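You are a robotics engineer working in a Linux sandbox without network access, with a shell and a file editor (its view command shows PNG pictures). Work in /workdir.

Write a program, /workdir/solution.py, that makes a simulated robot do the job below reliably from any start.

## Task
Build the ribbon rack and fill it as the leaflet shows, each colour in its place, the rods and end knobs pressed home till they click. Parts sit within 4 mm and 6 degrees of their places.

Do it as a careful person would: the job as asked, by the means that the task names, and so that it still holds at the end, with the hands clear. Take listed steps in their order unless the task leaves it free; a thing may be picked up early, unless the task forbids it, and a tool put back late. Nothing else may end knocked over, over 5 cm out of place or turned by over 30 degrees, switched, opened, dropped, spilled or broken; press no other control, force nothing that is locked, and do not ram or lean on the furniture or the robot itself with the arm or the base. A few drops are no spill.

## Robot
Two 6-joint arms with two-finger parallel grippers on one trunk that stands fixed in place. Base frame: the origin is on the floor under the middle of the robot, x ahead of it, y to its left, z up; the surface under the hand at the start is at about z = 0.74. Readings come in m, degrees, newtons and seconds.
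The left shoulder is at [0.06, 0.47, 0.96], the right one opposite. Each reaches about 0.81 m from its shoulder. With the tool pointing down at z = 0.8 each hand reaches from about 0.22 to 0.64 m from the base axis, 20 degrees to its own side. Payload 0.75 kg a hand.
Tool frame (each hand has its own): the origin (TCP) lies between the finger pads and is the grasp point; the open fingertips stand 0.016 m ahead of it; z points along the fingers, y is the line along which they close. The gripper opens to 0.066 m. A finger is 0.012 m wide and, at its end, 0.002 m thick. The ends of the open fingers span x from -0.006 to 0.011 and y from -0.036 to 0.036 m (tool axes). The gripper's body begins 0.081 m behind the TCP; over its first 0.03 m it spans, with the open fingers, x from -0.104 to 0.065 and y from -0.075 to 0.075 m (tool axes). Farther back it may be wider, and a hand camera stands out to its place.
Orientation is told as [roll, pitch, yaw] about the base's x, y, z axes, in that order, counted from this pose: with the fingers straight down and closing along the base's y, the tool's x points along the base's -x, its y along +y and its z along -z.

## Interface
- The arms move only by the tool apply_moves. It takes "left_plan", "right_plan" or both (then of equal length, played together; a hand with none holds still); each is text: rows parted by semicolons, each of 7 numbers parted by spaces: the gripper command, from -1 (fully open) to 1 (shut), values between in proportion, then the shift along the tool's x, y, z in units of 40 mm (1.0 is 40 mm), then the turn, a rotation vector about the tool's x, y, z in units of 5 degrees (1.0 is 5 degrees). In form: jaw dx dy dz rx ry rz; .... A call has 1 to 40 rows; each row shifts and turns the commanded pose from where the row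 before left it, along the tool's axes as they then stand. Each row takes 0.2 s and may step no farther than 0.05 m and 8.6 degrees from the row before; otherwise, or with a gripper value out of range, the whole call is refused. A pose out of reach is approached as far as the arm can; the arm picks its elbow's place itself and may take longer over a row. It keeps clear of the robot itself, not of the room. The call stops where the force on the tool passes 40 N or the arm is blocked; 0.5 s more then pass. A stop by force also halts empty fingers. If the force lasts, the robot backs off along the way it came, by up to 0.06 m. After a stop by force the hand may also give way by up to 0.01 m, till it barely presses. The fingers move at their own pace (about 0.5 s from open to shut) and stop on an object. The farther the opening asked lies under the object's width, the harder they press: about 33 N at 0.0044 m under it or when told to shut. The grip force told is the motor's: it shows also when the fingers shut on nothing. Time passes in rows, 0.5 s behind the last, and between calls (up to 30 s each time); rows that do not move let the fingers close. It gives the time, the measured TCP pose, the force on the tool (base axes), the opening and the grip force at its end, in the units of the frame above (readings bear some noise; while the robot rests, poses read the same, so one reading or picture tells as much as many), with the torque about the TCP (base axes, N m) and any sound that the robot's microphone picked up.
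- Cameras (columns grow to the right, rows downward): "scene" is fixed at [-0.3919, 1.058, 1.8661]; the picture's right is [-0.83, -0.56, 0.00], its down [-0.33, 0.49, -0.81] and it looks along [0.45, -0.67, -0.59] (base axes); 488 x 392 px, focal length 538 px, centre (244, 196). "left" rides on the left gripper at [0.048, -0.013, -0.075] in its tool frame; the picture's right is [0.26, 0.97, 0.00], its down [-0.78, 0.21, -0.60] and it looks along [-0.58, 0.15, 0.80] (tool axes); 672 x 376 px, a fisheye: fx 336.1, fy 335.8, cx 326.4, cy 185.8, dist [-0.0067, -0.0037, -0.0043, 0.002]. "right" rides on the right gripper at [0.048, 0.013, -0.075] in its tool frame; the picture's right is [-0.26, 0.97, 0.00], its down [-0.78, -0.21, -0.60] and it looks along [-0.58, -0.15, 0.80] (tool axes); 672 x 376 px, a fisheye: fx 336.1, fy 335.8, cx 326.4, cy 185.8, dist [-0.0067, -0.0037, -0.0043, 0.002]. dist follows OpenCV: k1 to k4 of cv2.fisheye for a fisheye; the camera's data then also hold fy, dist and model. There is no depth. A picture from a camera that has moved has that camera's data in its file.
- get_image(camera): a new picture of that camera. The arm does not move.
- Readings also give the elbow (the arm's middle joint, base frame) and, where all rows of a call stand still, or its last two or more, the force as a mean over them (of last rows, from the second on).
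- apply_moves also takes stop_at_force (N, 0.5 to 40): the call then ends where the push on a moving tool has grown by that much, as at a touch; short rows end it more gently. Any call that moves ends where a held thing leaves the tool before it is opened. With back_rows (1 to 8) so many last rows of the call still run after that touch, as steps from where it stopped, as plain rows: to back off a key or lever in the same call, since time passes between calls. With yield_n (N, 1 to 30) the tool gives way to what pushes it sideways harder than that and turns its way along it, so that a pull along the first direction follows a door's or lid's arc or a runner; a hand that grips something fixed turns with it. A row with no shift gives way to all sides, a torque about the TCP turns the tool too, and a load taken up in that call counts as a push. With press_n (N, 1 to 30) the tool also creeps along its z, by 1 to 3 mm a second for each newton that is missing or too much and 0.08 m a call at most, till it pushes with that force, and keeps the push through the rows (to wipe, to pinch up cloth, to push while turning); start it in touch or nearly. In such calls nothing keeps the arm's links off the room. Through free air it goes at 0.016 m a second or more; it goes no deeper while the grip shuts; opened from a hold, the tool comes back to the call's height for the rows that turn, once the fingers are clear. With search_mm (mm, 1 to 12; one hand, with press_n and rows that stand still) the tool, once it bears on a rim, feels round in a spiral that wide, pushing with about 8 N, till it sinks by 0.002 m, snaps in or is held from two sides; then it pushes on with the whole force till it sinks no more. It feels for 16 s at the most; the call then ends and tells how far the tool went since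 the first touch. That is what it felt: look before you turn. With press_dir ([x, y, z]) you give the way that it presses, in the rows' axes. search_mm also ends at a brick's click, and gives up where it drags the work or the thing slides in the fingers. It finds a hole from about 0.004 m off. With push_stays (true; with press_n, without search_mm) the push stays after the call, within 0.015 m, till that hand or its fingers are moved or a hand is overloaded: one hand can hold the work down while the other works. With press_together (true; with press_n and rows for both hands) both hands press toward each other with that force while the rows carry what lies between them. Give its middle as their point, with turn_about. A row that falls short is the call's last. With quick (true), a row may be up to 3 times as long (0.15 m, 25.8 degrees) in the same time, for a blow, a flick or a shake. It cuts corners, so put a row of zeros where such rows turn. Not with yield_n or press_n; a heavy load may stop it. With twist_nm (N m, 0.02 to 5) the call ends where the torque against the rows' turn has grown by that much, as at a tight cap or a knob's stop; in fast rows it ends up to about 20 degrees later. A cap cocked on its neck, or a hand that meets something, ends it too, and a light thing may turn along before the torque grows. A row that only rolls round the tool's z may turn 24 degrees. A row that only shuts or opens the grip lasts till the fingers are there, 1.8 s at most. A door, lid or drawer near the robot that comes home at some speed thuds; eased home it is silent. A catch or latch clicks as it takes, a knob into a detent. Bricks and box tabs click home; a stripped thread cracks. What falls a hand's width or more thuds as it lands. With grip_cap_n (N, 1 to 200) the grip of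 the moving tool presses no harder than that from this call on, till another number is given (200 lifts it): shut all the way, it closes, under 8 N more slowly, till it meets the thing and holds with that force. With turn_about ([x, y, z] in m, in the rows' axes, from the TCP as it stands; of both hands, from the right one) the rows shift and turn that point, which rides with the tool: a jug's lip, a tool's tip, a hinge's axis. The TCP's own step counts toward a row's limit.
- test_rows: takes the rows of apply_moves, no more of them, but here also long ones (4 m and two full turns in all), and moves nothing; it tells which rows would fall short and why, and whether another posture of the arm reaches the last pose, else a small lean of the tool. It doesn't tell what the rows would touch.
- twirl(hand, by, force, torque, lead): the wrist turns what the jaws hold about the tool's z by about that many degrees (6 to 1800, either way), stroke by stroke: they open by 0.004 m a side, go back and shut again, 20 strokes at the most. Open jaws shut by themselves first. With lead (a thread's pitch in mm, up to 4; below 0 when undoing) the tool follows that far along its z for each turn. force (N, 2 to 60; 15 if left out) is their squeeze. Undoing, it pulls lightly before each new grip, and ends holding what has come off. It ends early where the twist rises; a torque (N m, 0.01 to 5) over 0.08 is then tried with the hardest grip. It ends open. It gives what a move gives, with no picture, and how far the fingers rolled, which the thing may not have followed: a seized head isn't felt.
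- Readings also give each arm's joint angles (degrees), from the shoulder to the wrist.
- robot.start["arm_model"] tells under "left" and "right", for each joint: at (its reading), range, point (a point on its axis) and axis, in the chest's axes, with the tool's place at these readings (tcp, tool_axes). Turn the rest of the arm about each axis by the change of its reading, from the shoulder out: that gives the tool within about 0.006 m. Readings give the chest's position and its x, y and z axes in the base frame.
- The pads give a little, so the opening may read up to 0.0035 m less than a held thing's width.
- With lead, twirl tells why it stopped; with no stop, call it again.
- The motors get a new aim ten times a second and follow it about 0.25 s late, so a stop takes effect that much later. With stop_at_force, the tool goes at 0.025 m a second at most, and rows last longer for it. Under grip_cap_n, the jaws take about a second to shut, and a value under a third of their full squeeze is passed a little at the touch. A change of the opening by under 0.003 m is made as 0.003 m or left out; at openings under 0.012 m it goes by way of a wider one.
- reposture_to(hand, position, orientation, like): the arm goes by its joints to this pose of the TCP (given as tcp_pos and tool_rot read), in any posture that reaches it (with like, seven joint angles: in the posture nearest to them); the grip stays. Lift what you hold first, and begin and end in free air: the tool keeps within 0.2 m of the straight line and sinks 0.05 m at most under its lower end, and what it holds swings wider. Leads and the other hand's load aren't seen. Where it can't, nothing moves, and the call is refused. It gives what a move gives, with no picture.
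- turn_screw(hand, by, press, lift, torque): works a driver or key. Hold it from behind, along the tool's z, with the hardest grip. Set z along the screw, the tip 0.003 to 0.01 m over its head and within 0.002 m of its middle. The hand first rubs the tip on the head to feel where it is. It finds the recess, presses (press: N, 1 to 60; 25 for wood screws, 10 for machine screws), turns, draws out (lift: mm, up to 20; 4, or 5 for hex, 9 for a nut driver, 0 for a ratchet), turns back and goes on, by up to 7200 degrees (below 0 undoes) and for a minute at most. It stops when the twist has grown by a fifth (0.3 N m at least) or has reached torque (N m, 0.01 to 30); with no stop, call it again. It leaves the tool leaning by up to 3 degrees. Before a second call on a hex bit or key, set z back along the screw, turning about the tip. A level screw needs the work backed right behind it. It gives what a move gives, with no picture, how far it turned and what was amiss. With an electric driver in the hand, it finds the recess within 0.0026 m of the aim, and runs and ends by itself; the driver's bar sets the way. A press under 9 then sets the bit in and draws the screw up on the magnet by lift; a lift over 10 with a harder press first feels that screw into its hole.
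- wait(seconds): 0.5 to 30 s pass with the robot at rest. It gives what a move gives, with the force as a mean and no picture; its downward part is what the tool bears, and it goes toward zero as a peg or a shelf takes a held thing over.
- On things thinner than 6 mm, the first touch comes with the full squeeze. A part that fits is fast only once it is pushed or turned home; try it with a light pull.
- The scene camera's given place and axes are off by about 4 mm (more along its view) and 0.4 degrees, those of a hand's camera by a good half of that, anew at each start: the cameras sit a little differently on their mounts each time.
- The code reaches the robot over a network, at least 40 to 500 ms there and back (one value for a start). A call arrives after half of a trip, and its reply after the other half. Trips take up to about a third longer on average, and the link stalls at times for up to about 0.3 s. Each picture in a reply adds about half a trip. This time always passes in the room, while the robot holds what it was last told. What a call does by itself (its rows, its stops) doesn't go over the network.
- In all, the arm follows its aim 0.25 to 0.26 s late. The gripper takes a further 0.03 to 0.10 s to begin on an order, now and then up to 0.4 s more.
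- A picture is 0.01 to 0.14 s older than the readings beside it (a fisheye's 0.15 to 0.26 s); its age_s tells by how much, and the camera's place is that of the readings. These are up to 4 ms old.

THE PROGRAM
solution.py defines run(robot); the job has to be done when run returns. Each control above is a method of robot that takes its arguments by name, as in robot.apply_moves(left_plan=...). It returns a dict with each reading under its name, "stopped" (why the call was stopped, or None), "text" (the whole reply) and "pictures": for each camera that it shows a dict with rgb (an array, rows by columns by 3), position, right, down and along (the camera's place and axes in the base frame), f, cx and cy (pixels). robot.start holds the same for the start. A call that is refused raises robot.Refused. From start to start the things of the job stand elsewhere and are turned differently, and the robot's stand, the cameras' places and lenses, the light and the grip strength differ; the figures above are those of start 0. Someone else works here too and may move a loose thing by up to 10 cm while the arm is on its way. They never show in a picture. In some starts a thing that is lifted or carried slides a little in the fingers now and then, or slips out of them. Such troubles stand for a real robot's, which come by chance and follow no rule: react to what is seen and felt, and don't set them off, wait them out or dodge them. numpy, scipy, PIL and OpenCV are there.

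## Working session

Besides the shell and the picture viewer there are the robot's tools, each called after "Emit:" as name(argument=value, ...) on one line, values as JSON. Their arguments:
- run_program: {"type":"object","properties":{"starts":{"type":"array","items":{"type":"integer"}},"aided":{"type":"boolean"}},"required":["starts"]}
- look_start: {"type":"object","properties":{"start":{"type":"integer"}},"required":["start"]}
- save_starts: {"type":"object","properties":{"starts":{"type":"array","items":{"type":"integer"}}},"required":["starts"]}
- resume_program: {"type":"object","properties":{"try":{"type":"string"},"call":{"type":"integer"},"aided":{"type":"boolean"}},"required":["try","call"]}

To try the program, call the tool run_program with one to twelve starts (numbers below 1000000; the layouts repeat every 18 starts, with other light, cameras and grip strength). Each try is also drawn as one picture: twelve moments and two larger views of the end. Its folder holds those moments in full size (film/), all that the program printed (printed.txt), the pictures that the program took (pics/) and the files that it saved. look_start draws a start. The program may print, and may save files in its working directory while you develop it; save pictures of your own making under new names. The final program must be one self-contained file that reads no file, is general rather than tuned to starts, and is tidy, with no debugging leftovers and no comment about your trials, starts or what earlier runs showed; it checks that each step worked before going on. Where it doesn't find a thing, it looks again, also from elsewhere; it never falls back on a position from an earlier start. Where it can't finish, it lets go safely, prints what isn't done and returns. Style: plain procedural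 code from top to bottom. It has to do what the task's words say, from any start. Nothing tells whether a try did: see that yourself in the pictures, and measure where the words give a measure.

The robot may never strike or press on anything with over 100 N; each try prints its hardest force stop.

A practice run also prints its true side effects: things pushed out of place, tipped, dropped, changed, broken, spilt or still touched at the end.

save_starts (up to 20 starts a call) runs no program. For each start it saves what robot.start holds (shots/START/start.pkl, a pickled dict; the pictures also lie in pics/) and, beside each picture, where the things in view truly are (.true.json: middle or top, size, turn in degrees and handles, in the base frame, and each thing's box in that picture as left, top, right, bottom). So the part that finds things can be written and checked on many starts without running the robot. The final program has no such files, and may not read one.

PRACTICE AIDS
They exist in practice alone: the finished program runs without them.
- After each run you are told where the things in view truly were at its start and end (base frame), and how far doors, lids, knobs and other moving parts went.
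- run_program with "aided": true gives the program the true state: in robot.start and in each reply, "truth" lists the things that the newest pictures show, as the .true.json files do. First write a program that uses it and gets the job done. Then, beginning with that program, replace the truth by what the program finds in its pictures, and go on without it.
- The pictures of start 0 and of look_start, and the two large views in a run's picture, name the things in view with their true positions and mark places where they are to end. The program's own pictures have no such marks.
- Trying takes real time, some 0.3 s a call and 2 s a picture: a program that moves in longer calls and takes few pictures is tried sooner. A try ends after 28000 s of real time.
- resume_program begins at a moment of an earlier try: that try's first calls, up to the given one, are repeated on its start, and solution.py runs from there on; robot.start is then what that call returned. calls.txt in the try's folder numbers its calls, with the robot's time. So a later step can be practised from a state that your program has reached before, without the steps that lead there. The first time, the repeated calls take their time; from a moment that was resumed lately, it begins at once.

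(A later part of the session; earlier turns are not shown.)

Emit:
run_program(starts=[382,383,384,387,389,375,400,401,402,405,407,393])

```text
start 382: the program ran to its end; ended at 130 s after 65 calls; force stops 0; side effects: none; picture: runs/058_start382/film.png
truly, at the start (base frame, m): rack base middle [0.475, -0.083, 0.754], turned -91.0 degrees; rack upright middle [0.516, 0.37, 0.828], turned 0.0 degrees; ribbon spool middle [0.487, -0.323, 0.774], turned -8.0 degrees; ribbon spool middle [0.577, -0.392, 0.774], turned -8.0 degrees; ribbon spool middle [0.39, -0.311, 0.774], turned -8.0 degrees; ribbon spool middle [0.592, -0.281, 0.774], turned -8.0 degrees; ribbon spool middle [0.473, -0.434, 0.774], turned -8.0 degrees; ribbon spool middle [0.383, -0.366, 0.774], turned -8.0 degrees; ribbon spool middle [0.584, -0.336, 0.774], turned -8.0 degrees; ribbon spool middle [0.375, -0.422, 0.774], turned -8.0 degrees; ribbon spool middle [0.495, -0.268, 0.774], turned -8.0 degrees; ribbon spool middle [0.57, -0.447, 0.774], turned -8.0 degrees; ribbon spool middle [0.397, -0.255, 0.774], turned -8.0 degrees; ribbon spool middle [0.48, -0.379, 0.774], turned -8.0 degrees; guide bar middle [0.355, 0.213, 0.763], turned -75.0 degrees; long rod middle [0.635, 0.256, 0.762], turned 0.0 degrees
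truly, at the end (base frame, m): rack base middle [0.422, -0.063, 0.754], turned -96.0 degrees; rack upright middle [0.516, 0.37, 0.828], turned 0.0 degrees; ribbon spool middle [0.487, -0.323, 0.774], turned -8.0 degrees; ribbon spool middle [0.577, -0.392, 0.774], turned -8.0 degrees; ribbon spool middle [0.39, -0.311, 0.774], turned -8.0 degrees; ribbon spool middle [0.592, -0.281, 0.774], turned -8.0 degrees; ribbon spool middle [0.473, -0.434, 0.774], turned -8.0 degrees; ribbon spool middle [0.383, -0.366, 0.774], turned -8.0 degrees; ribbon spool middle [0.584, -0.336, 0.774], turned -8.0 degrees; ribbon spool middle [0.375, -0.422, 0.774], turned -8.0 degrees; ribbon spool middle [0.495, -0.268, 0.774], turned -8.0 degrees; ribbon spool middle [0.57, -0.447, 0.774], turned -8.0 degrees; ribbon spool middle [0.397, -0.255, 0.774], turned -8.0 degrees; ribbon spool middle [0.48, -0.379, 0.774], turned -8.0 degrees; guide bar middle [0.404, 0.251, 0.768], turned 90.0 degrees; long rod middle [0.635, 0.256, 0.762], turned 0.0 degrees
bar before [-161.1 -157.8   36.6   -2.5   -3.2   15.1]
bar after [-111.7 -121.7   42.1   -0.4   -1.4    0.1]
calls 65 real 276

start 383: the program ran to its end; ended at 134 s after 69 calls; force stops 0; side effects: none; picture: runs/058_start383/film.png
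truly, at the start (base frame, m): rack base middle [0.389, -0.001, 0.754], turned -169.0 degrees; rack upright middle [0.416, 0.42, 0.828], turned 0.0 degrees; ribbon spool middle [0.417, -0.286, 0.774], turned 3.0 degrees; ribbon spool middle [0.518, -0.338, 0.774], turned 3.0 degrees; ribbon spool middle [0.319, -0.29, 0.774], turned 3.0 degrees; ribbon spool middle [0.513, -0.226, 0.774], turned 3.0 degrees; ribbon spool middle [0.422, -0.398, 0.774], turned 3.0 degrees; ribbon spool middle [0.322, -0.346, 0.774], turned 3.0 degrees; ribbon spool middle [0.515, -0.282, 0.774], turned 3.0 degrees; ribbon spool middle [0.324, -0.402, 0.774], turned 3.0 degrees; ribbon spool middle [0.415, -0.23, 0.774], turned 3.0 degrees; ribbon spool middle [0.52, -0.393, 0.774], turned 3.0 degrees; ribbon spool middle [0.317, -0.234, 0.774], turned 3.0 degrees; ribbon spool middle [0.42, -0.342, 0.774], turned 3.0 degrees; guide bar middle [0.261, 0.222, 0.763], turned 72.0 degrees; long rod middle [0.536, 0.306, 0.762], turned 0.0 degrees
truly, at the end (base frame, m): rack base middle [0.368, -0.052, 0.754], turned -100.0 degrees; rack upright middle [0.416, 0.42, 0.828], turned 0.0 degrees; ribbon spool middle [0.417, -0.286, 0.774], turned 3.0 degrees; ribbon spool middle [0.518, -0.338, 0.774], turned 3.0 degrees; ribbon spool middle [0.319, -0.29, 0.774], turned 3.0 degrees; ribbon spool middle [0.513, -0.226, 0.774], turned 3.0 degrees; ribbon spool middle [0.422, -0.398, 0.774], turned 3.0 degrees; ribbon spool middle [0.322, -0.346, 0.774], turned 3.0 degrees; ribbon spool middle [0.515, -0.282, 0.774], turned 3.0 degrees; ribbon spool middle [0.324, -0.402, 0.774], turned 3.0 degrees; ribbon spool middle [0.415, -0.23, 0.774], turned 3.0 degrees; ribbon spool middle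 [0.52, -0.393, 0.774], turned 3.0 degrees; ribbon spool middle [0.317, -0.234, 0.774], turned 3.0 degrees; ribbon spool middle [0.42, -0.342, 0.774], turned 3.0 degrees; guide bar middle [0.304, 0.3, 0.768], turned -90.0 degrees; long rod middle [0.536, 0.306, 0.762], turned 0.0 degrees
bar before [-155.5 -201.3   36.3    0.3   -5.   161.8]
bar after [-111.8 -121.9   41.8   -0.1   -0.9    0.2]
calls 69 real 300

start 384: the program ran to its end; ended at 125 s after 65 calls; force stops 0; side effects: none; picture: runs/058_start384/film.png
truly, at the start (base frame, m): rack base middle [0.434, -0.023, 0.754], turned -103.0 degrees; rack upright middle [0.448, 0.394, 0.828], turned 3.0 degrees; ribbon spool middle [0.459, -0.284, 0.774], turned -2.0 degrees; ribbon spool middle [0.554, -0.344, 0.774], turned -2.0 degrees; ribbon spool middle [0.361, -0.281, 0.774], turned -2.0 degrees; ribbon spool middle [0.559, -0.232, 0.774], turned -2.0 degrees; ribbon spool middle [0.454, -0.396, 0.774], turned -2.0 degrees; ribbon spool middle [0.359, -0.336, 0.774], turned -2.0 degrees; ribbon spool middle [0.557, -0.288, 0.774], turned -2.0 degrees; ribbon spool middle [0.356, -0.392, 0.774], turned -2.0 degrees; ribbon spool middle [0.461, -0.228, 0.774], turned -2.0 degrees; ribbon spool middle [0.552, -0.4, 0.774], turned -2.0 degrees; ribbon spool middle [0.363, -0.225, 0.774], turned -2.0 degrees; ribbon spool middle [0.457, -0.34, 0.774], turned -2.0 degrees; guide bar middle [0.316, 0.391, 0.763], turned -79.0 degrees; long rod middle [0.572, 0.285, 0.762], turned 3.0 degrees
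truly, at the end (base frame, m): rack base middle [0.38, -0.039, 0.754], turned -98.0 degrees; rack upright middle [0.448, 0.394, 0.828], turned 3.0 degrees; ribbon spool middle [0.459, -0.284, 0.774], turned -2.0 degrees; ribbon spool middle [0.554, -0.344, 0.774], turned -2.0 degrees; ribbon spool middle [0.361, -0.281, 0.774], turned -2.0 degrees; ribbon spool middle [0.559, -0.232, 0.774], turned -2.0 degrees; ribbon spool middle [0.454, -0.396, 0.774], turned -2.0 degrees; ribbon spool middle [0.359, -0.336, 0.774], turned -2.0 degrees; ribbon spool middle [0.557, -0.288, 0.774], turned -2.0 degrees; ribbon spool middle [0.356, -0.392, 0.774], turned -2.0 degrees; ribbon spool middle [0.461, -0.228, 0.774], turned -2.0 degrees; ribbon spool middle [0.552, -0.4, 0.774], turned -2.0 degrees; ribbon spool middle [0.363, -0.225, 0.774], turned -2.0 degrees; ribbon spool middle [0.457, -0.34, 0.774], turned -2.0 degrees; guide bar middle [0.342, 0.269, 0.768], turned -87.0 degrees; long rod middle [0.572, 0.285, 0.762], turned 3.0 degrees
bar before [-132.3    2.3   37.6   -3.6   -0.8    8.6]
bar after [-112.  -121.5   40.5    0.5    0.7   -0. ]
calls 65 real 273

start 387: the program ran to its end; ended at 121 s after 65 calls; force stops 0; side effects: none; picture: runs/058_start387/film.png
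truly, at the start (base frame, m): rack base middle [0.471, -0.061, 0.754], turned -88.0 degrees; rack upright middle [0.467, 0.356, 0.828], turned -2.0 degrees; ribbon spool middle [0.455, -0.313, 0.774], turned 5.0 degrees; ribbon spool middle [0.558, -0.359, 0.774], turned 5.0 degrees; ribbon spool middle [0.357, -0.322, 0.774], turned 5.0 degrees; ribbon spool middle [0.547, -0.248, 0.774], turned 5.0 degrees; ribbon spool middle [0.465, -0.424, 0.774], turned 5.0 degrees; ribbon spool middle [0.362, -0.377, 0.774], turned 5.0 degrees; ribbon spool middle [0.552, -0.303, 0.774], turned 5.0 degrees; ribbon spool middle [0.368, -0.433, 0.774], turned 5.0 degrees; ribbon spool middle [0.45, -0.257, 0.774], turned 5.0 degrees; ribbon spool middle [0.563, -0.415, 0.774], turned 5.0 degrees; ribbon spool middle [0.352, -0.266, 0.774], turned 5.0 degrees; ribbon spool middle [0.46, -0.368, 0.774], turned 5.0 degrees; guide bar middle [0.332, 0.169, 0.76], turned 118.0 degrees; long rod middle [0.582, 0.238, 0.762], turned -2.0 degrees
truly, at the end (base frame, m): rack base middle [0.396, -0.052, 0.754], turned -97.0 degrees; rack upright middle [0.467, 0.356, 0.828], turned -2.0 degrees; ribbon spool middle [0.455, -0.313, 0.774], turned 5.0 degrees; ribbon spool middle [0.558, -0.359, 0.774], turned 5.0 degrees; ribbon spool middle [0.357, -0.322, 0.774], turned 5.0 degrees; ribbon spool middle [0.547, -0.248, 0.774], turned 5.0 degrees; ribbon spool middle [0.465, -0.424, 0.774], turned 5.0 degrees; ribbon spool middle [0.362, -0.377, 0.774], turned 5.0 degrees; ribbon spool middle [0.552, -0.303, 0.774], turned 5.0 degrees; ribbon spool middle [0.368, -0.433, 0.774], turned 5.0 degrees; ribbon spool middle [0.45, -0.257, 0.774], turned 5.0 degrees; ribbon spool middle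 [0.563, -0.415, 0.774], turned 5.0 degrees; ribbon spool middle [0.352, -0.266, 0.774], turned 5.0 degrees; ribbon spool middle [0.46, -0.368, 0.774], turned 5.0 degrees; guide bar middle [0.351, 0.241, 0.768], turned -92.0 degrees; long rod middle [0.582, 0.238, 0.762], turned -2.0 degrees
bar before [-126.8 -192.9   32.4   -0.     0.5   30.6]
bar after [-112.3 -120.7   40.4    0.9    1.7   -0.3]
calls 65 real 276

start 389: the program ran to its end; ended at 132 s after 70 calls; force stops 0; side effects: none; picture: runs/058_start389/film.png
truly, at the start (base frame, m): rack base middle [0.464, -0.067, 0.754], turned -98.0 degrees; rack upright middle [0.456, 0.379, 0.828], turned 1.0 degrees; ribbon spool middle [0.474, -0.307, 0.774], turned 0.0 degrees; ribbon spool middle [0.572, -0.363, 0.774], turned 0.0 degrees; ribbon spool middle [0.376, -0.308, 0.774], turned 0.0 degrees; ribbon spool middle [0.571, -0.251, 0.774], turned 0.0 degrees; ribbon spool middle [0.474, -0.419, 0.774], turned 0.0 degrees; ribbon spool middle [0.376, -0.364, 0.774], turned 0.0 degrees; ribbon spool middle [0.572, -0.307, 0.774], turned 0.0 degrees; ribbon spool middle [0.376, -0.42, 0.774], turned 0.0 degrees; ribbon spool middle [0.473, -0.251, 0.774], turned 0.0 degrees; ribbon spool middle [0.572, -0.419, 0.774], turned 0.0 degrees; ribbon spool middle [0.375, -0.252, 0.774], turned 0.0 degrees; ribbon spool middle [0.474, -0.363, 0.774], turned 0.0 degrees; guide bar middle [0.329, 0.199, 0.763], turned -39.0 degrees; long rod middle [0.577, 0.267, 0.762], turned 1.0 degrees
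truly, at the end (base frame, m): rack base middle [0.39, -0.043, 0.754], turned -95.0 degrees; rack upright middle [0.456, 0.38, 0.828], turned 1.0 degrees; ribbon spool middle [0.474, -0.307, 0.774], turned 0.0 degrees; ribbon spool middle [0.572, -0.363, 0.774], turned 0.0 degrees; ribbon spool middle [0.376, -0.308, 0.774], turned 0.0 degrees; ribbon spool middle [0.571, -0.251, 0.774], turned 0.0 degrees; ribbon spool middle [0.474, -0.419, 0.774], turned 0.0 degrees; ribbon spool middle [0.376, -0.364, 0.774], turned 0.0 degrees; ribbon spool middle [0.572, -0.307, 0.774], turned 0.0 degrees; ribbon spool middle [0.376, -0.42, 0.774], turned 0.0 degrees; ribbon spool middle [0.473, -0.251, 0.774], turned 0.0 degrees; ribbon spool middle [0.572, -0.419, 0.774], turned 0.0 degrees; ribbon spool middle [0.375, -0.252, 0.774], turned 0.0 degrees; ribbon spool middle [0.474, -0.363, 0.774], turned 0.0 degrees; guide bar middle [0.345, 0.258, 0.768], turned 90.0 degrees; long rod middle [0.577, 0.267, 0.762], turned 1.0 degrees
bar before [-129.5 -179.3   36.2   -2.9   -2.4   49.8]
bar after [-111.8 -122.8   41.8   -0.2   -1.5   -0.1]
calls 70 real 311

start 375: the program ran to its end; ended at 248 s after 114 calls; force stops 0; side effects: none; picture: runs/058_start375/film.png
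truly, at the start (base frame, m): rack base middle [0.428, -0.127, 0.754], turned -89.0 degrees; rack upright middle [0.434, 0.275, 0.828], turned 11.0 degrees; ribbon spool middle [0.453, -0.402, 0.774], turned -8.0 degrees; ribbon spool middle [0.542, -0.471, 0.774], turned -8.0 degrees; ribbon spool middle [0.356, -0.389, 0.774], turned -8.0 degrees; ribbon spool middle [0.558, -0.36, 0.774], turned -8.0 degrees; ribbon spool middle [0.438, -0.513, 0.774], turned -8.0 degrees; ribbon spool middle [0.348, -0.444, 0.774], turned -8.0 degrees; ribbon spool middle [0.55, -0.416, 0.774], turned -8.0 degrees; ribbon spool middle [0.341, -0.5, 0.774], turned -8.0 degrees; ribbon spool middle [0.461, -0.347, 0.774], turned -8.0 degrees; ribbon spool middle [0.535, -0.527, 0.774], turned -8.0 degrees; ribbon spool middle [0.364, -0.333, 0.774], turned -8.0 degrees; ribbon spool middle [0.445, -0.458, 0.774], turned -8.0 degrees; guide bar middle [0.33, 0.059, 0.76], turned 141.0 degrees; long rod middle [0.573, 0.186, 0.762], turned 11.0 degrees
truly, at the end (base frame, m): rack base middle [0.381, -0.105, 0.754], turned -89.0 degrees; rack upright middle [0.433, 0.276, 0.828], turned 11.0 degrees; ribbon spool middle [0.453, -0.402, 0.774], turned -8.0 degrees; ribbon spool middle [0.542, -0.471, 0.774], turned -8.0 degrees; ribbon spool middle [0.356, -0.389, 0.774], turned -8.0 degrees; ribbon spool middle [0.558, -0.36, 0.774], turned -8.0 degrees; ribbon spool middle [0.438, -0.513, 0.774], turned -8.0 degrees; ribbon spool middle [0.348, -0.444, 0.774], turned -8.0 degrees; ribbon spool middle [0.55, -0.416, 0.774], turned -8.0 degrees; ribbon spool middle [0.341, -0.5, 0.774], turned -8.0 degrees; ribbon spool middle [0.461, -0.347, 0.774], turned -8.0 degrees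; ribbon spool middle [0.535, -0.527, 0.774], turned -8.0 degrees; ribbon spool middle [0.364, -0.333, 0.774], turned -8.0 degrees; ribbon spool middle [0.445, -0.458, 0.774], turned -8.0 degrees; guide bar middle [0.347, 0.136, 0.768], turned 101.0 degrees; long rod middle [0.572, 0.186, 0.762], turned 11.0 degrees
base: the base has not followed the hand
base: the base has not followed the hand
bar before [-143.6 -193.7   33.4   -0.4    0.9   40.1]
bar: the bar is not where it was
bar after [-111.3 -122.3   41.5    0.2   -0.    -0.1]
calls 114 real 512

start 400: the program ran to its end; ended at 105 s after 65 calls; force stops 0; side effects: none; picture: runs/058_start400/film.png
truly, at the start (base frame, m): rack base middle [0.475, -0.083, 0.754], turned -91.0 degrees; rack upright middle [0.516, 0.37, 0.828], turned 0.0 degrees; ribbon spool middle [0.487, -0.324, 0.774], turned -8.0 degrees; ribbon spool middle [0.577, -0.392, 0.774], turned -8.0 degrees; ribbon spool middle [0.39, -0.311, 0.774], turned -8.0 degrees; ribbon spool middle [0.592, -0.281, 0.774], turned -8.0 degrees; ribbon spool middle [0.472, -0.435, 0.774], turned -8.0 degrees; ribbon spool middle [0.383, -0.366, 0.774], turned -8.0 degrees; ribbon spool middle [0.584, -0.336, 0.774], turned -8.0 degrees; ribbon spool middle [0.375, -0.422, 0.774], turned -8.0 degrees; ribbon spool middle [0.495, -0.268, 0.774], turned -8.0 degrees; ribbon spool middle [0.57, -0.447, 0.774], turned -8.0 degrees; ribbon spool middle [0.397, -0.255, 0.774], turned -8.0 degrees; ribbon spool middle [0.48, -0.379, 0.774], turned -8.0 degrees; guide bar middle [0.355, 0.213, 0.763], turned -75.0 degrees; long rod middle [0.636, 0.256, 0.762], turned 0.0 degrees
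truly, at the end (base frame, m): rack base middle [0.424, -0.065, 0.754], turned -96.0 degrees; rack upright middle [0.516, 0.37, 0.828], turned 0.0 degrees; ribbon spool middle [0.487, -0.324, 0.774], turned -8.0 degrees; ribbon spool middle [0.577, -0.392, 0.774], turned -8.0 degrees; ribbon spool middle [0.39, -0.311, 0.774], turned -8.0 degrees; ribbon spool middle [0.592, -0.281, 0.774], turned -8.0 degrees; ribbon spool middle [0.472, -0.435, 0.774], turned -8.0 degrees; ribbon spool middle [0.383, -0.366, 0.774], turned -8.0 degrees; ribbon spool middle [0.584, -0.336, 0.774], turned -8.0 degrees; ribbon spool middle [0.375, -0.422, 0.774], turned -8.0 degrees; ribbon spool middle [0.495, -0.268, 0.774], turned -8.0 degrees; ribbon spool middle [0.57, -0.447, 0.774], turned -8.0 degrees; ribbon spool middle [0.397, -0.255, 0.774], turned -8.0 degrees; ribbon spool middle [0.48, -0.379, 0.774], turned -8.0 degrees; guide bar middle [0.404, 0.251, 0.768], turned 90.0 degrees; long rod middle [0.636, 0.256, 0.762], turned 0.0 degrees
bar before [-160.3 -156.9   34.5   -3.3  -14.3   15. ]
bar after [-112.5 -121.1   41.1    0.5    0.2   -0.2]
calls 65 real 243

start 401: the program ran to its end; ended at 156 s after 91 calls; force stops 0; side effects: none; picture: runs/058_start401/film.png
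truly, at the start (base frame, m): rack base middle [0.389, -0.001, 0.754], turned -169.0 degrees; rack upright middle [0.416, 0.42, 0.828], turned 0.0 degrees; ribbon spool middle [0.417, -0.286, 0.774], turned 3.0 degrees; ribbon spool middle [0.518, -0.337, 0.774], turned 3.0 degrees; ribbon spool middle [0.32, -0.29, 0.774], turned 3.0 degrees; ribbon spool middle [0.513, -0.225, 0.774], turned 3.0 degrees; ribbon spool middle [0.423, -0.398, 0.774], turned 3.0 degrees; ribbon spool middle [0.322, -0.346, 0.774], turned 3.0 degrees; ribbon spool middle [0.515, -0.281, 0.774], turned 3.0 degrees; ribbon spool middle [0.325, -0.402, 0.774], turned 3.0 degrees; ribbon spool middle [0.415, -0.23, 0.774], turned 3.0 degrees; ribbon spool middle [0.52, -0.393, 0.774], turned 3.0 degrees; ribbon spool middle [0.317, -0.234, 0.774], turned 3.0 degrees; ribbon spool middle [0.42, -0.342, 0.774], turned 3.0 degrees; guide bar middle [0.261, 0.222, 0.763], turned 72.0 degrees; long rod middle [0.535, 0.306, 0.762], turned 0.0 degrees
truly, at the end (base frame, m): rack base middle [0.372, -0.039, 0.754], turned -108.0 degrees; rack upright middle [0.416, 0.42, 0.828], turned 0.0 degrees; ribbon spool middle [0.417, -0.286, 0.774], turned 3.0 degrees; ribbon spool middle [0.518, -0.337, 0.774], turned 3.0 degrees; ribbon spool middle [0.32, -0.29, 0.774], turned 3.0 degrees; ribbon spool middle [0.513, -0.225, 0.774], turned 3.0 degrees; ribbon spool middle [0.423, -0.398, 0.774], turned 3.0 degrees; ribbon spool middle [0.322, -0.346, 0.774], turned 3.0 degrees; ribbon spool middle [0.515, -0.281, 0.774], turned 3.0 degrees; ribbon spool middle [0.325, -0.402, 0.774], turned 3.0 degrees; ribbon spool middle [0.415, -0.23, 0.774], turned 3.0 degrees; ribbon spool middle [0.52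, -0.393, 0.774], turned 3.0 degrees; ribbon spool middle [0.317, -0.234, 0.774], turned 3.0 degrees; ribbon spool middle [0.42, -0.342, 0.774], turned 3.0 degrees; guide bar middle [0.305, 0.3, 0.768], turned -90.0 degrees; long rod middle [0.535, 0.306, 0.762], turned 0.0 degrees
bar before [-155.5 -201.6   36.4   -0.5   -4.4  161.7]
bar after [-112.  -121.5   39.8    1.1    2.    -0. ]
calls 91 real 338

start 402: the program ran to its end; ended at 108 s after 63 calls; force stops 0; side effects: none; picture: runs/058_start402/film.png
truly, at the start (base frame, m): rack base middle [0.434, -0.023, 0.754], turned -103.0 degrees; rack upright middle [0.448, 0.394, 0.828], turned 3.0 degrees; ribbon spool middle [0.459, -0.284, 0.774], turned -2.0 degrees; ribbon spool middle [0.554, -0.344, 0.774], turned -2.0 degrees; ribbon spool middle [0.361, -0.281, 0.774], turned -2.0 degrees; ribbon spool middle [0.559, -0.232, 0.774], turned -2.0 degrees; ribbon spool middle [0.454, -0.396, 0.774], turned -2.0 degrees; ribbon spool middle [0.359, -0.336, 0.774], turned -2.0 degrees; ribbon spool middle [0.557, -0.288, 0.774], turned -2.0 degrees; ribbon spool middle [0.356, -0.392, 0.774], turned -2.0 degrees; ribbon spool middle [0.461, -0.228, 0.774], turned -2.0 degrees; ribbon spool middle [0.552, -0.4, 0.774], turned -2.0 degrees; ribbon spool middle [0.363, -0.225, 0.774], turned -2.0 degrees; ribbon spool middle [0.457, -0.34, 0.774], turned -2.0 degrees; guide bar middle [0.316, 0.391, 0.763], turned -79.0 degrees; long rod middle [0.572, 0.285, 0.762], turned 3.0 degrees
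truly, at the end (base frame, m): rack base middle [0.402, -0.055, 0.754], turned -99.0 degrees; rack upright middle [0.448, 0.394, 0.828], turned 3.0 degrees; ribbon spool middle [0.459, -0.284, 0.774], turned -2.0 degrees; ribbon spool middle [0.554, -0.344, 0.774], turned -2.0 degrees; ribbon spool middle [0.361, -0.281, 0.774], turned -2.0 degrees; ribbon spool middle [0.559, -0.232, 0.774], turned -2.0 degrees; ribbon spool middle [0.454, -0.396, 0.774], turned -2.0 degrees; ribbon spool middle [0.359, -0.336, 0.774], turned -2.0 degrees; ribbon spool middle [0.557, -0.288, 0.774], turned -2.0 degrees; ribbon spool middle [0.356, -0.392, 0.774], turned -2.0 degrees; ribbon spool middle [0.461, -0.228, 0.774], turned -2.0 degrees; ribbon spool middle [0.552, -0.4, 0.774], turned -2.0 degrees; ribbon spool middle [0.363, -0.225, 0.774], turned -2.0 degrees; ribbon spool middle [0.457, -0.34, 0.774], turned -2.0 degrees; guide bar middle [0.342, 0.269, 0.768], turned -88.0 degrees; long rod middle [0.572, 0.285, 0.762], turned 3.0 degrees
bar before [-132.8    1.    37.2   -3.3  -12.4    8.9]
bar after [-112.3 -120.6   39.8    1.     2.    -0.3]
calls 63 real 259

start 405: the program ran to its end; ended at 152 s after 67 calls; force stops 0; side effects: none; picture: runs/058_start405/film.png
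truly, at the start (base frame, m): rack base middle [0.471, -0.061, 0.754], turned -88.0 degrees; rack upright middle [0.467, 0.356, 0.828], turned -2.0 degrees; ribbon spool middle [0.455, -0.313, 0.774], turned 5.0 degrees; ribbon spool middle [0.558, -0.359, 0.774], turned 5.0 degrees; ribbon spool middle [0.357, -0.322, 0.774], turned 5.0 degrees; ribbon spool middle [0.547, -0.248, 0.774], turned 5.0 degrees; ribbon spool middle [0.465, -0.424, 0.774], turned 5.0 degrees; ribbon spool middle [0.362, -0.377, 0.774], turned 5.0 degrees; ribbon spool middle [0.552, -0.303, 0.774], turned 5.0 degrees; ribbon spool middle [0.368, -0.433, 0.774], turned 5.0 degrees; ribbon spool middle [0.45, -0.257, 0.774], turned 5.0 degrees; ribbon spool middle [0.563, -0.415, 0.774], turned 5.0 degrees; ribbon spool middle [0.352, -0.266, 0.774], turned 5.0 degrees; ribbon spool middle [0.46, -0.368, 0.774], turned 5.0 degrees; guide bar middle [0.332, 0.169, 0.76], turned 118.0 degrees; long rod middle [0.582, 0.238, 0.762], turned -2.0 degrees
truly, at the end (base frame, m): rack base middle [0.39, -0.051, 0.754], turned -99.0 degrees; rack upright middle [0.467, 0.356, 0.828], turned -2.0 degrees; ribbon spool middle [0.455, -0.313, 0.774], turned 5.0 degrees; ribbon spool middle [0.558, -0.359, 0.774], turned 5.0 degrees; ribbon spool middle [0.357, -0.322, 0.774], turned 5.0 degrees; ribbon spool middle [0.547, -0.248, 0.774], turned 5.0 degrees; ribbon spool middle [0.465, -0.424, 0.774], turned 5.0 degrees; ribbon spool middle [0.362, -0.377, 0.774], turned 5.0 degrees; ribbon spool middle [0.552, -0.303, 0.774], turned 5.0 degrees; ribbon spool middle [0.368, -0.433, 0.774], turned 5.0 degrees; ribbon spool middle [0.45, -0.257, 0.774], turned 5.0 degrees; ribbon spool middle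 [0.563, -0.415, 0.774], turned 5.0 degrees; ribbon spool middle [0.352, -0.266, 0.774], turned 5.0 degrees; ribbon spool middle [0.46, -0.368, 0.774], turned 5.0 degrees; guide bar middle [0.351, 0.241, 0.768], turned -92.0 degrees; long rod middle [0.582, 0.238, 0.762], turned -2.0 degrees
bar before [-127.7 -193.9   33.2    0.1    0.1   30.4]
bar after [-111.6 -121.4   42.6   -0.5   -1.7    0.3]
calls 67 real 352

start 407: the program ran to its end; ended at 123 s after 65 calls; force stops 0; side effects: none; picture: runs/058_start407/film.png
truly, at the start (base frame, m): rack base middle [0.464, -0.067, 0.754], turned -98.0 degrees; rack upright middle [0.456, 0.379, 0.828], turned 1.0 degrees; ribbon spool middle [0.474, -0.307, 0.774], turned 0.0 degrees; ribbon spool middle [0.572, -0.363, 0.774], turned 0.0 degrees; ribbon spool middle [0.376, -0.308, 0.774], turned 0.0 degrees; ribbon spool middle [0.571, -0.251, 0.774], turned 0.0 degrees; ribbon spool middle [0.474, -0.419, 0.774], turned 0.0 degrees; ribbon spool middle [0.376, -0.364, 0.774], turned 0.0 degrees; ribbon spool middle [0.572, -0.307, 0.774], turned 0.0 degrees; ribbon spool middle [0.376, -0.42, 0.774], turned 0.0 degrees; ribbon spool middle [0.473, -0.251, 0.774], turned 0.0 degrees; ribbon spool middle [0.572, -0.419, 0.774], turned 0.0 degrees; ribbon spool middle [0.375, -0.252, 0.774], turned 0.0 degrees; ribbon spool middle [0.474, -0.363, 0.774], turned 0.0 degrees; guide bar middle [0.329, 0.199, 0.763], turned -39.0 degrees; long rod middle [0.577, 0.267, 0.762], turned 1.0 degrees
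truly, at the end (base frame, m): rack base middle [0.392, -0.044, 0.754], turned -95.0 degrees; rack upright middle [0.456, 0.38, 0.828], turned 1.0 degrees; ribbon spool middle [0.474, -0.307, 0.774], turned 0.0 degrees; ribbon spool middle [0.572, -0.363, 0.774], turned 0.0 degrees; ribbon spool middle [0.376, -0.308, 0.774], turned 0.0 degrees; ribbon spool middle [0.571, -0.251, 0.774], turned 0.0 degrees; ribbon spool middle [0.474, -0.419, 0.774], turned 0.0 degrees; ribbon spool middle [0.376, -0.364, 0.774], turned 0.0 degrees; ribbon spool middle [0.572, -0.307, 0.774], turned 0.0 degrees; ribbon spool middle [0.376, -0.42, 0.774], turned 0.0 degrees; ribbon spool middle [0.473, -0.251, 0.774], turned 0.0 degrees; ribbon spool middle [0.572, -0.419, 0.774], turned 0.0 degrees; ribbon spool middle [0.375, -0.252, 0.774], turned 0.0 degrees; ribbon spool middle [0.474, -0.363, 0.774], turned 0.0 degrees; guide bar middle [0.345, 0.259, 0.768], turned 91.0 degrees; long rod middle [0.577, 0.267, 0.762], turned 1.0 degrees
bar before [-129.6 -179.5   36.2   -3.1   -2.2   49.9]
bar after [-112.4 -121.5   42.    -0.3   -1.     0. ]
calls 65 real 288

start 393: the program ran to its end; ended at 127 s after 61 calls; force stops 0; side effects: none; picture: runs/058_start393/film.png
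truly, at the start (base frame, m): rack base middle [0.428, -0.127, 0.754], turned -89.0 degrees; rack upright middle [0.434, 0.275, 0.828], turned 11.0 degrees; ribbon spool middle [0.453, -0.402, 0.774], turned -8.0 degrees; ribbon spool middle [0.542, -0.471, 0.774], turned -8.0 degrees; ribbon spool middle [0.356, -0.389, 0.774], turned -8.0 degrees; ribbon spool middle [0.558, -0.36, 0.774], turned -8.0 degrees; ribbon spool middle [0.438, -0.513, 0.774], turned -8.0 degrees; ribbon spool middle [0.348, -0.444, 0.774], turned -8.0 degrees; ribbon spool middle [0.55, -0.416, 0.774], turned -8.0 degrees; ribbon spool middle [0.341, -0.5, 0.774], turned -8.0 degrees; ribbon spool middle [0.461, -0.347, 0.774], turned -8.0 degrees; ribbon spool middle [0.535, -0.527, 0.774], turned -8.0 degrees; ribbon spool middle [0.364, -0.333, 0.774], turned -8.0 degrees; ribbon spool middle [0.445, -0.458, 0.774], turned -8.0 degrees; guide bar middle [0.33, 0.059, 0.76], turned 141.0 degrees; long rod middle [0.573, 0.186, 0.762], turned 11.0 degrees
truly, at the end (base frame, m): rack base middle [0.373, -0.11, 0.754], turned -95.0 degrees; rack upright middle [0.434, 0.276, 0.828], turned 11.0 degrees; ribbon spool middle [0.453, -0.402, 0.774], turned -8.0 degrees; ribbon spool middle [0.542, -0.471, 0.774], turned -8.0 degrees; ribbon spool middle [0.356, -0.389, 0.774], turned -8.0 degrees; ribbon spool middle [0.558, -0.36, 0.774], turned -8.0 degrees; ribbon spool middle [0.438, -0.513, 0.774], turned -8.0 degrees; ribbon spool middle [0.348, -0.444, 0.774], turned -8.0 degrees; ribbon spool middle [0.55, -0.416, 0.774], turned -8.0 degrees; ribbon spool middle [0.341, -0.5, 0.774], turned -8.0 degrees; ribbon spool middle [0.461, -0.347, 0.774], turned -8.0 degrees;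 ribbon spool middle [0.535, -0.527, 0.774], turned -8.0 degrees; ribbon spool middle [0.364, -0.333, 0.774], turned -8.0 degrees; ribbon spool middle [0.445, -0.458, 0.774], turned -8.0 degrees; guide bar middle [0.326, 0.067, 0.751], turned 127.0 degrees; long rod middle [0.573, 0.187, 0.762], turned 11.0 degrees
base: the base is not where it was
bar before [-143.8 -194.7   33.1   -0.2    0.9   40.3]
bar after [-143.8 -194.7   33.1   -0.2    0.9   40.3]
calls 61 real 292
```

```bash
cd /workdir; grep -E "==|step|TROUBLE|STOP|GIVEN|drag|slide|release|heard|bar" runs/058_start375/log.txt | cut -c1-220 | head -90
```

```text
  #22 l see try bar 12 [328.  63. 779.  -2.   3.  51.] all 37/0.89 mat:43/0.93 tray:16/1.00 base:108/0.95 bar:37/0.89 up:58/0.97 rod1:17/0.94 rod2:22/0.95 rod3:27/0.91 knob1:20/1.00 knob2:20/1.00 knob3:20/0.95 s9:22/0.95
  #24 l see mat:67/1.00 tray:52/1.00 base:179/0.91 bar:102/0.96 rod1:54/0.94 rod2:65/0.89 rod3:58/0.95 knob2:34/0.94 knob3:22/0.91 s1:32/0.91 s2:13/1.00 s3:13/0.77 s4:9/1.00 s5:32/0.94 s6:12/0.83 s7:7/1.00 s8:6/1.00 s9:2
  #24 l see try bar 13 [330.  60. 772.  -1.   0.  51.] all 141/0.93 mat:67/1.00 tray:52/1.00 base:179/0.91 bar:104/0.96 rod1:54/0.93 rod2:65/0.89 rod3:58/0.95 knob2:34/0.94 knob3:22/0.91 s1:32/0.91 s2:13/1.00 s3:13/0.77 
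== surveyed call 24
   slide right 6 of 6 [ 39.  97.   0.   0. 150.   0.]
  #33 r see try base 5 [ 397. -111.  767.   -0.   -1.    5.] all 134/0.78 base:134/0.78 rod3:8/1.00 knob3:25/0.68 s5:8/1.00 bar:18/1.00
   drag [ 32.5 100.1  -0.6   7.5 151.1  -0.5] short [-8.9  2.8  1.1  0.4  0.9 -4.4] base [ 397.  -111.5  767.    -0.4   -0.9    4.5] T [0.13, -0.16, 0.6] gap 26.4
  #35 r see try base 5 [ 386. -106.  768.    0.    0.    5.] all 159/0.60 base:159/0.60 bar:25/0.96 rod2:6/0.17 rod3:7/0.95 knob3:21/0.62
   release [ 33.2 100.1  -1.4   2.8 149.9   0.5] gap 25.8
  #40 r see mat:11/0.82 tray:70/0.96 base:167/0.85 bar:14/0.29 up:25/0.96 rod1:24/0.75 rod2:23/0.65 rod3:23/0.70 knob2:9/1.00 knob3:16/1.00 s1:20/1.00 s5:26/1.00 s6:29/0.93 s7:32/0.94 s8:18/0.83 s9:21/0.95 s10:21/0.95 s1
  #42 r see tray:62/1.00 base:159/1.00 bar:22/0.22 rod1:5/0.80 s1:40/0.97 s2:41/0.88 s3:32/0.84 s4:17/0.82 s5:10/1.00 s6:28/0.82 s7:29/0.79 s8:26/0.85 s11:4/1.00 s12:13/0.92
   slide right 1 of 1 [ 39.  97.   0.   0. 150.   0.]
  #46 r see tray:7/1.00 base:164/0.99 bar:24/0.08 rod3:10/1.00 knob2:22/0.82 knob3:24/0.54 s5:10/1.00
  #50 r see try base 5 [ 381. -106.  769.   -1.   -0.    1.] all 124/0.90 base:124/0.90 bar:25/0.04 rod3:8/0.75 knob3:19/0.74 s5:11/0.73
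   drag [ 39.   97.4   0.1   2.  149.8   1.2] short [-1.  -0.4 -0.6  1.1  0.2 -1.1] base [ 380.9 -105.6  768.6   -1.1   -0.2    1.1] T [0.1, -0.03, 0.61] gap 25.8
   release [ 39.   97.    0.6   1.4 150.2   0.3] gap 25.8
  #54 r see tray:11/1.00 base:156/0.99 bar:22/0.05 rod3:10/0.90 knob2:25/0.80 knob3:34/0.62 s5:18/1.00
   slide right 1 of 1 [ 39.  97.   0.   0. 150.   0.]
  #58 r see tray:7/1.00 base:165/0.98 bar:19/0.00 rod2:6/1.00 rod3:12/0.83 knob2:18/0.72 knob3:28/0.54 s5:8/1.00
  #62 r see try base 5 [ 378. -105.  768.    0.    0.   -1.] all 129/0.64 base:129/0.64 rod3:7/0.86 knob3:20/0.65 s5:7/1.00 bar:24/0.04
   release [ 39.4  96.5  -0.4  -0.4 149.9  -0.2] gap 25.8
  #67 r see mat:11/0.82 tray:69/0.94 base:162/0.86 bar:18/0.00 up:28/1.00 rod1:24/0.88 rod2:23/0.96 rod3:23/0.87 knob2:12/0.92 knob3:16/1.00 s1:21/0.95 s2:6/1.00 s5:26/0.96 s6:32/0.91 s7:32/0.91 s8:19/0.84 s9:21/0.95 s10
  #69 r see tray:67/1.00 base:162/1.00 bar:23/0.26 s1:40/0.97 s2:41/0.90 s3:33/0.88 s4:17/0.82 s5:10/1.00 s6:28/0.82 s7:29/0.83 s8:26/0.85 s11:4/1.00 s12:14/0.93
== based call 69
step left bar merit 0.9 G [  0.  54.   8. 127. 127.   0.] q [59. 33. 98.  1. 49. 19.]
  #71 l see mat:49/0.90 base:87/0.85 bar:99/0.23 up:51/1.00 knob1:31/0.94
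TROUBLE bar the bar is not where it was
  #75 l see mat:33/0.76 base:21/0.86 bar:26/0.51 up:106/0.97 rod1:24/0.96 rod2:25/0.96 rod3:23/0.94
  #79 l see mat:46/0.93 tray:30/1.00 base:127/0.98 bar:68/0.88 up:114/0.98 rod1:19/0.95 rod2:21/0.90 rod3:28/0.86 knob1:21/1.00 knob2:15/0.87 knob3:20/1.00 s1:7/1.00 s5:30/0.93 s6:16/0.75 s7:11/0.82 s9:22/1.00 s10:14/1.0
  #79 l see try bar 13 [323.  51. 775.   1.  -8.  57.] all 74/0.85 mat:46/0.93 tray:30/1.00 base:127/0.98 bar:74/0.85 up:114/0.98 rod1:19/0.95 rod2:21/0.90 rod3:28/0.86 knob1:21/1.00 knob2:15/0.87 knob3:20/1.00 s1:7/1.00
  #81 l see mat:83/1.00 tray:64/1.00 base:208/0.84 bar:111/0.73 rod1:41/0.90 rod2:47/0.94 rod3:41/0.93 knob2:33/0.91 knob3:34/1.00 s1:32/0.88 s2:13/1.00 s3:13/0.77 s4:8/1.00 s5:32/0.91 s6:11/0.91 s7:6/1.00 s8:5/1.00 s9:2
  #81 l see try bar 13 [323.  48. 767.   3. -14.  57.] all 183/0.80 mat:83/1.00 tray:64/1.00 base:208/0.84 bar:109/0.75 rod1:41/0.93 rod2:47/0.94 rod3:41/0.93 knob2:33/0.91 knob3:34/1.00 s1:32/0.91 s2:13/1.00 s3:13/0.77 
step left bar merit 0.51 G [  0.  54.   8. 127. 127.   0.] q [ 67.  38.  91. -16.  56.  43.]
  #83 l see mat:52/0.98 base:76/0.83 bar:102/0.94 up:93/1.00 rod3:6/1.00 knob1:23/0.91
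  #85 l see mat:50/0.96 base:68/0.76 bar:121/0.97 up:52/1.00 knob1:25/0.88
== held bar call 88
  #93 r see f1:77/0.79 mat:56/1.00 base:103/0.92 bar:50/0.75 up:65/1.00 rod1:8/0.88 rod3:22/0.95 knob1:18/0.98 knob2:22/1.00 knob3:30/0.90
  #94 l see mat:48/1.00 base:41/0.93 bar:49/0.90 up:18/0.83 rod1:46/0.71 rod2:42/0.83 rod3:46/0.89 knob1:36/0.89
  #96 r see f1:77/0.79 mat:58/0.98 base:101/0.95 bar:55/0.79 up:60/0.98 rod1:8/0.88 rod3:22/0.94 knob1:18/0.98 knob2:22/1.00 knob3:30/0.93
  #97 l see mat:56/1.00 base:45/0.89 bar:49/0.90 up:23/0.70 rod1:44/0.93 rod2:35/0.88 rod3:34/0.77 knob1:29/0.97
   lined up bar [-0.5  0.9  0. ] [-1.   1.   0.3  0.1 -0.2 -0.1] hold [-53.4  -0.3   4.5 126.9 127.5  -0.4]
  #99 r see f1:77/0.81 mat:56/0.98 base:100/0.94 bar:54/0.91 up:51/1.00 rod1:8/0.88 rod3:23/0.91 knob1:20/0.98 knob2:22/1.00 knob3:30/0.93
  #100 l see mat:51/1.00 base:21/0.81 bar:51/0.94 up:18/0.66 rod1:46/0.93 rod2:35/0.93 rod3:33/0.81 knob1:31/1.00
   entered bar 4.5 1.9 [-0.8  0.  10.1 -0.2 -0.7 -0.1]
  #102 r see f1:77/0.83 mat:56/0.96 base:100/0.95 bar:54/0.91 up:48/1.00 rod1:8/0.88 rod3:22/0.91 knob1:18/0.93 knob2:22/1.00 knob3:30/0.93
  #103 l see mat:48/1.00 base:17/0.94 bar:48/0.96 up:17/0.78 rod1:46/0.96 rod2:34/0.87 rod3:34/0.74 knob1:28/0.93
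   wiggled bar [-1.6  2.7  0. ] [-0.6 -0.6  7.  -0.1 -0.6  0.6]
  #105 r see f1:77/0.83 mat:55/0.98 base:100/0.94 bar:51/0.88 up:50/1.00 rod1:8/0.88 rod3:21/0.89 knob1:19/1.00 knob2:22/0.95 knob3:30/0.93
  #106 l see mat:45/1.00 base:17/0.88 bar:48/0.90 up:15/0.82 rod1:45/0.93 rod2:38/0.89 rod3:33/0.85 knob1:28/0.89
   entered bar 8.5 8.0 [-0.5 -0.7  4.  -0.1 -0.3  0.1]
  #108 r see f1:77/0.84 mat:53/0.98 base:100/0.94 bar:50/0.94 up:48/1.00 rod1:8/0.88 rod3:22/0.95 knob1:19/1.00 knob2:22/1.00 knob3:30/0.90
  #109 l see mat:44/1.00 base:17/1.00 bar:48/0.92 up:14/0.93 rod1:40/0.93 rod2:38/0.95 rod3:34/0.74 knob1:27/0.81
   seated bar [ 0.4 -1.1 -0.  -0.2 -0.6 -0. ]
  #112 l see mat:60/1.00 base:98/0.86 bar:116/1.00 up:14/0.86 rod1:39/0.79 rod2:38/0.81 rod3:42/0.88 knob1:31/1.00 knob3:11/0.73
   placed bar 116/1.00 [ 1.  -1.   0.5  0.2 -0.  -0.1] base [ 380.5 -105.9  768.1   -0.    -0.     0.6]
== done bar call 112
== secured call 114
== end call 114
```

```bash
cd /workdir; grep -E "==|step|TROUBLE|STOP|GIVEN|drag|slide|release|heard|bar" runs/058_start393/log.txt | cut -c1-220 | head -50; for s in 382 383 384 387 389 400 401 402 405 407; do echo $s; grep -E "step|entered|wiggled|seated" runs/058_start$s/log.txt | cut -c1-120; done
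```

```text
  #22 l see try bar 12 [331.  62. 778.   1.   1.  50.] all 37/0.96 mat:45/0.96 tray:16/1.00 base:106/1.00 bar:37/0.96 up:62/0.97 rod1:15/0.87 rod2:20/0.90 rod3:25/0.96 knob1:20/0.95 knob2:20/1.00 knob3:20/1.00 s9:22/0.91
  #24 l see mat:68/0.99 tray:52/1.00 base:175/0.91 bar:105/0.96 rod1:53/0.98 rod2:60/0.93 rod3:57/0.93 knob2:34/0.94 knob3:24/0.88 s1:32/0.91 s2:13/1.00 s3:13/0.77 s4:13/1.00 s5:32/0.84 s6:15/0.80 s7:9/0.89 s8:6/1.00 s9:
  #24 l see try bar 13 [332.  59. 772.  -1.  -0.  51.] all 140/0.95 mat:68/0.99 tray:51/0.98 base:176/0.91 bar:104/0.96 rod1:53/0.98 rod2:61/0.93 rod3:57/0.93 knob2:34/0.94 knob3:24/0.88 s1:32/0.91 s2:13/1.00 s3:13/0.77 
== surveyed call 24
   slide right 7 of 7 [ 16.  97.   0.   0. 165.   0.]
  #33 r see tray:49/1.00 base:168/1.00 bar:22/1.00 rod3:11/1.00 knob1:20/1.00 knob2:20/0.95 knob3:20/1.00 s1:48/0.96 s2:36/0.97 s3:29/0.93 s5:39/1.00 s6:38/0.92 s7:31/0.94 s8:25/1.00 s10:11/0.91 s11:24/0.92 s12:24/0.92
   slide right 8 of 13 [-11.  97.   0.   0. 150.   0.]
   drag [-15.2  97.1  -1.5   8.2 150.3  -1.1] short [-8.9 -1.8 -0.2  0.1  0.  -4.9] base [ 448.5 -107.5  768.2   -0.1   -0.     0.6] T [0.0, 0.01, 0.62] gap 26.9
  #43 r see try base 5 [ 421. -105.  768.   -0.   -0.   -1.] all 119/0.99 base:119/0.99 rod2:11/0.91 rod3:5/1.00 knob3:29/0.79 s1:11/0.91 bar:31/0.97
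   drag [-17.   97.2  -0.9  17.1 149.8  -2.2] short [-9.  -3.3 -0.2  0.1  0.  -5.5] base [ 420.7 -104.8  768.2   -0.1   -0.    -1. ] T [0.1, -0.04, 0.62] gap 29.3
   release [-15.3  96.8  -0.6   1.1 149.9   0.4] gap 25.7
  #47 r see tray:12/1.00 base:167/0.98 bar:43/0.07 rod3:20/0.70 knob2:31/1.00 knob3:32/0.75 s5:17/1.00
   slide right 6 of 6 [ 39.  97.   0.   0. 150.   0.]
  #55 r see try base 5 [ 383. -109.  768.   -0.   -0.   -1.] all 143/0.83 base:143/0.83 rod2:11/0.82 knob3:28/0.79 s5:11/0.91 bar:14/0.07
   drag [ 38.5  97.   -0.2  11.  149.8  -1.9] short [-9.3  3.  -0.2  0.   0.3 -7.4] base [ 383.3 -108.7  768.3   -0.    -0.3   -1.2] T [0.13, -0.03, 0.72] gap 27.6
  #57 r see try base 5 [ 374. -109.  768.   -0.   -0.   -5.] all 157/0.82 base:157/0.82 rod1:9/1.00 rod2:8/0.96 knob3:17/0.82 s1:8/0.62 bar:14/0.00
   drag [ 36.5  97.1  -0.   19.4 149.3  -3. ] short [-9.2  2.6  0.1  0.1  0.2 -5.3] base [ 373.8 -109.   768.    -0.1   -0.2   -4.7] T [0.09, 0.27, 1.01] gap 30.0
   release [ 37.2  96.4  -0.2   0.7 149.8  -0. ] gap 25.7
  #61 r see tray:15/1.00 base:169/0.93 bar:15/0.00 rod2:11/0.73 rod3:30/0.77 knob2:15/0.80 knob3:34/0.65 s5:27/1.00
== based call 61
== secured call 61
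== end call 61
382
step left bar merit 0.77 G [  0.  54.   8. 127. 127.   0.] q [ 36.  18. 127.  -1.  31. -37.]
   entered bar 4.5 4.2 [-0.5 -0.9  7.8  0.   0.2  0. ]
   entered bar 8.5 8.8 [ 0.4  0.7  3.2 -0.2  0.  -0.1]
   seated bar [ 0.  -0.3  0.4  0.2  0.2 -0.1]
383
step left bar merit 0.7 G [   0.  -54.    8.  127. -127.    0.] q [ 44.  15. 131.  -5.  37. -60.]
   entered bar 4.5 4.3 [-0.8  0.5  7.7  0.1  0.2  0. ]
   entered bar 8.5 8.3 [-0.3  0.1  3.7  0.2  0.   0.1]
   seated bar [ 0.3 -0.5  0.2  0.3 -0.2  0. ]
384
step left bar merit 0.71 G [  -0.  -57.    8. -114.  114.   24.] q [ 35.  22. 120. -18.  53. 149.]
   entered bar 4.5 3.7 [-1.2  0.1  8.3  0.1  0.   0. ]
   entered bar 8.5 9.0 [ 0.7 -1.5  3.  -0.3 -0.1  0.1]
   seated bar [ 0.6 -1.1  0.4  0.  -0.1  0.1]
387
step left bar merit 0.85 G [  0.  54.   8. 127. 127.   0.] q [ 46.  22. 119.   1.  39. -15.]
   entered bar 4.5 3.6 [-0.5 -0.1  8.4  0.2 -0.1 -0. ]
   entered bar 8.5 9.2 [-0.1  0.6  2.8 -0.   0.  -0.1]
   seated bar [ 0.3 -0.3  0.6  0.1  0.  -0.1]
389
step left bar merit 0.78 G [  0.  54.   8. 127. 127.   0.] q [ 45.  17. 128.  -2.  31.   7.]
   entered bar 4.5 0.2 [-1.7 -1.7 11.8 -0.   0.1  0.3]
   wiggled bar [-2.7  1.8  0. ] [-0.9 -1.6  7.5 -0.   0.4  0.3]
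   entered bar 8.5 10.4 [-0.1 -1.   1.6 -0.5  0.4  0.1]
   seated bar [ 0.  -2.1  0.7  0.4  0.1  0.1]
400
step left bar merit 0.54 G [  0.  54.   8. 127. 127.   0.] q [ 42.  17. 134. -26.  20.  -9.]
   entered bar 4.5 2.8 [-0.7 -0.5  9.2  1.3  0.1  0.3]
   entered bar 8.5 9.0 [ 0.   0.2  3.   0.5  0.1 -0. ]
   seated bar [ 0.   0.2  0.8  0.7  0.1 -0.2]
401
step left bar merit 0.69 G [   0.  -54.    8.  127. -127.    0.] q [ 46.  14. 132.  -5.  35. -59.]
   entered bar 4.5 4.1 [-0.7  0.1  7.9  0.2  0.1  0. ]
   entered bar 8.5 9.4 [ 0.2  0.1  2.6 -0.6  0.1  0.2]
   seated bar [ 0.7 -1.2  0.3  0.  -0.3  0.2]
402
step left bar merit 0.45 G [   0.  -55.    8. -121.  121.   13.] q [ 35.  14. 133. -27.  33. 160.]
   entered bar 4.5 4.2 [ 0.5 -1.3  7.8 -0.2 -0.1  0.1]
   entered bar 8.5 8.7 [ 0.4 -0.7  3.3  0.   0.1 -0.2]
   seated bar [ 0.5 -0.9  0.7 -0.  -0.1 -0.2]
405
step left bar merit 0.85 G [  0.  54.   8. 127. 127.   0.] q [ 46.  23. 118.   0.  39. -15.]
   entered bar 4.5 5.9 [-1.1  0.   6.1  0.1  0.4  0.2]
   entered bar 8.5 8.8 [-1.3  0.1  3.2 -0.4  0.9  0.1]
   seated bar [ 0.5 -0.   0.7  0.4  0.8  0.1]
407
step left bar merit 0.78 G [  0.  54.   8. 127. 127.   0.] q [ 45.  17. 128.  -2.  31.   7.]
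   entered bar 4.5 4.8 [-0.5  0.3  7.2  0.   0.3  0. ]
   entered bar 8.5 9.0 [-0.9  0.4  3.   0.3  0.3 -0. ]
   seated bar [-0.3  0.2  0.2  0.2  0.1 -0. ]
```

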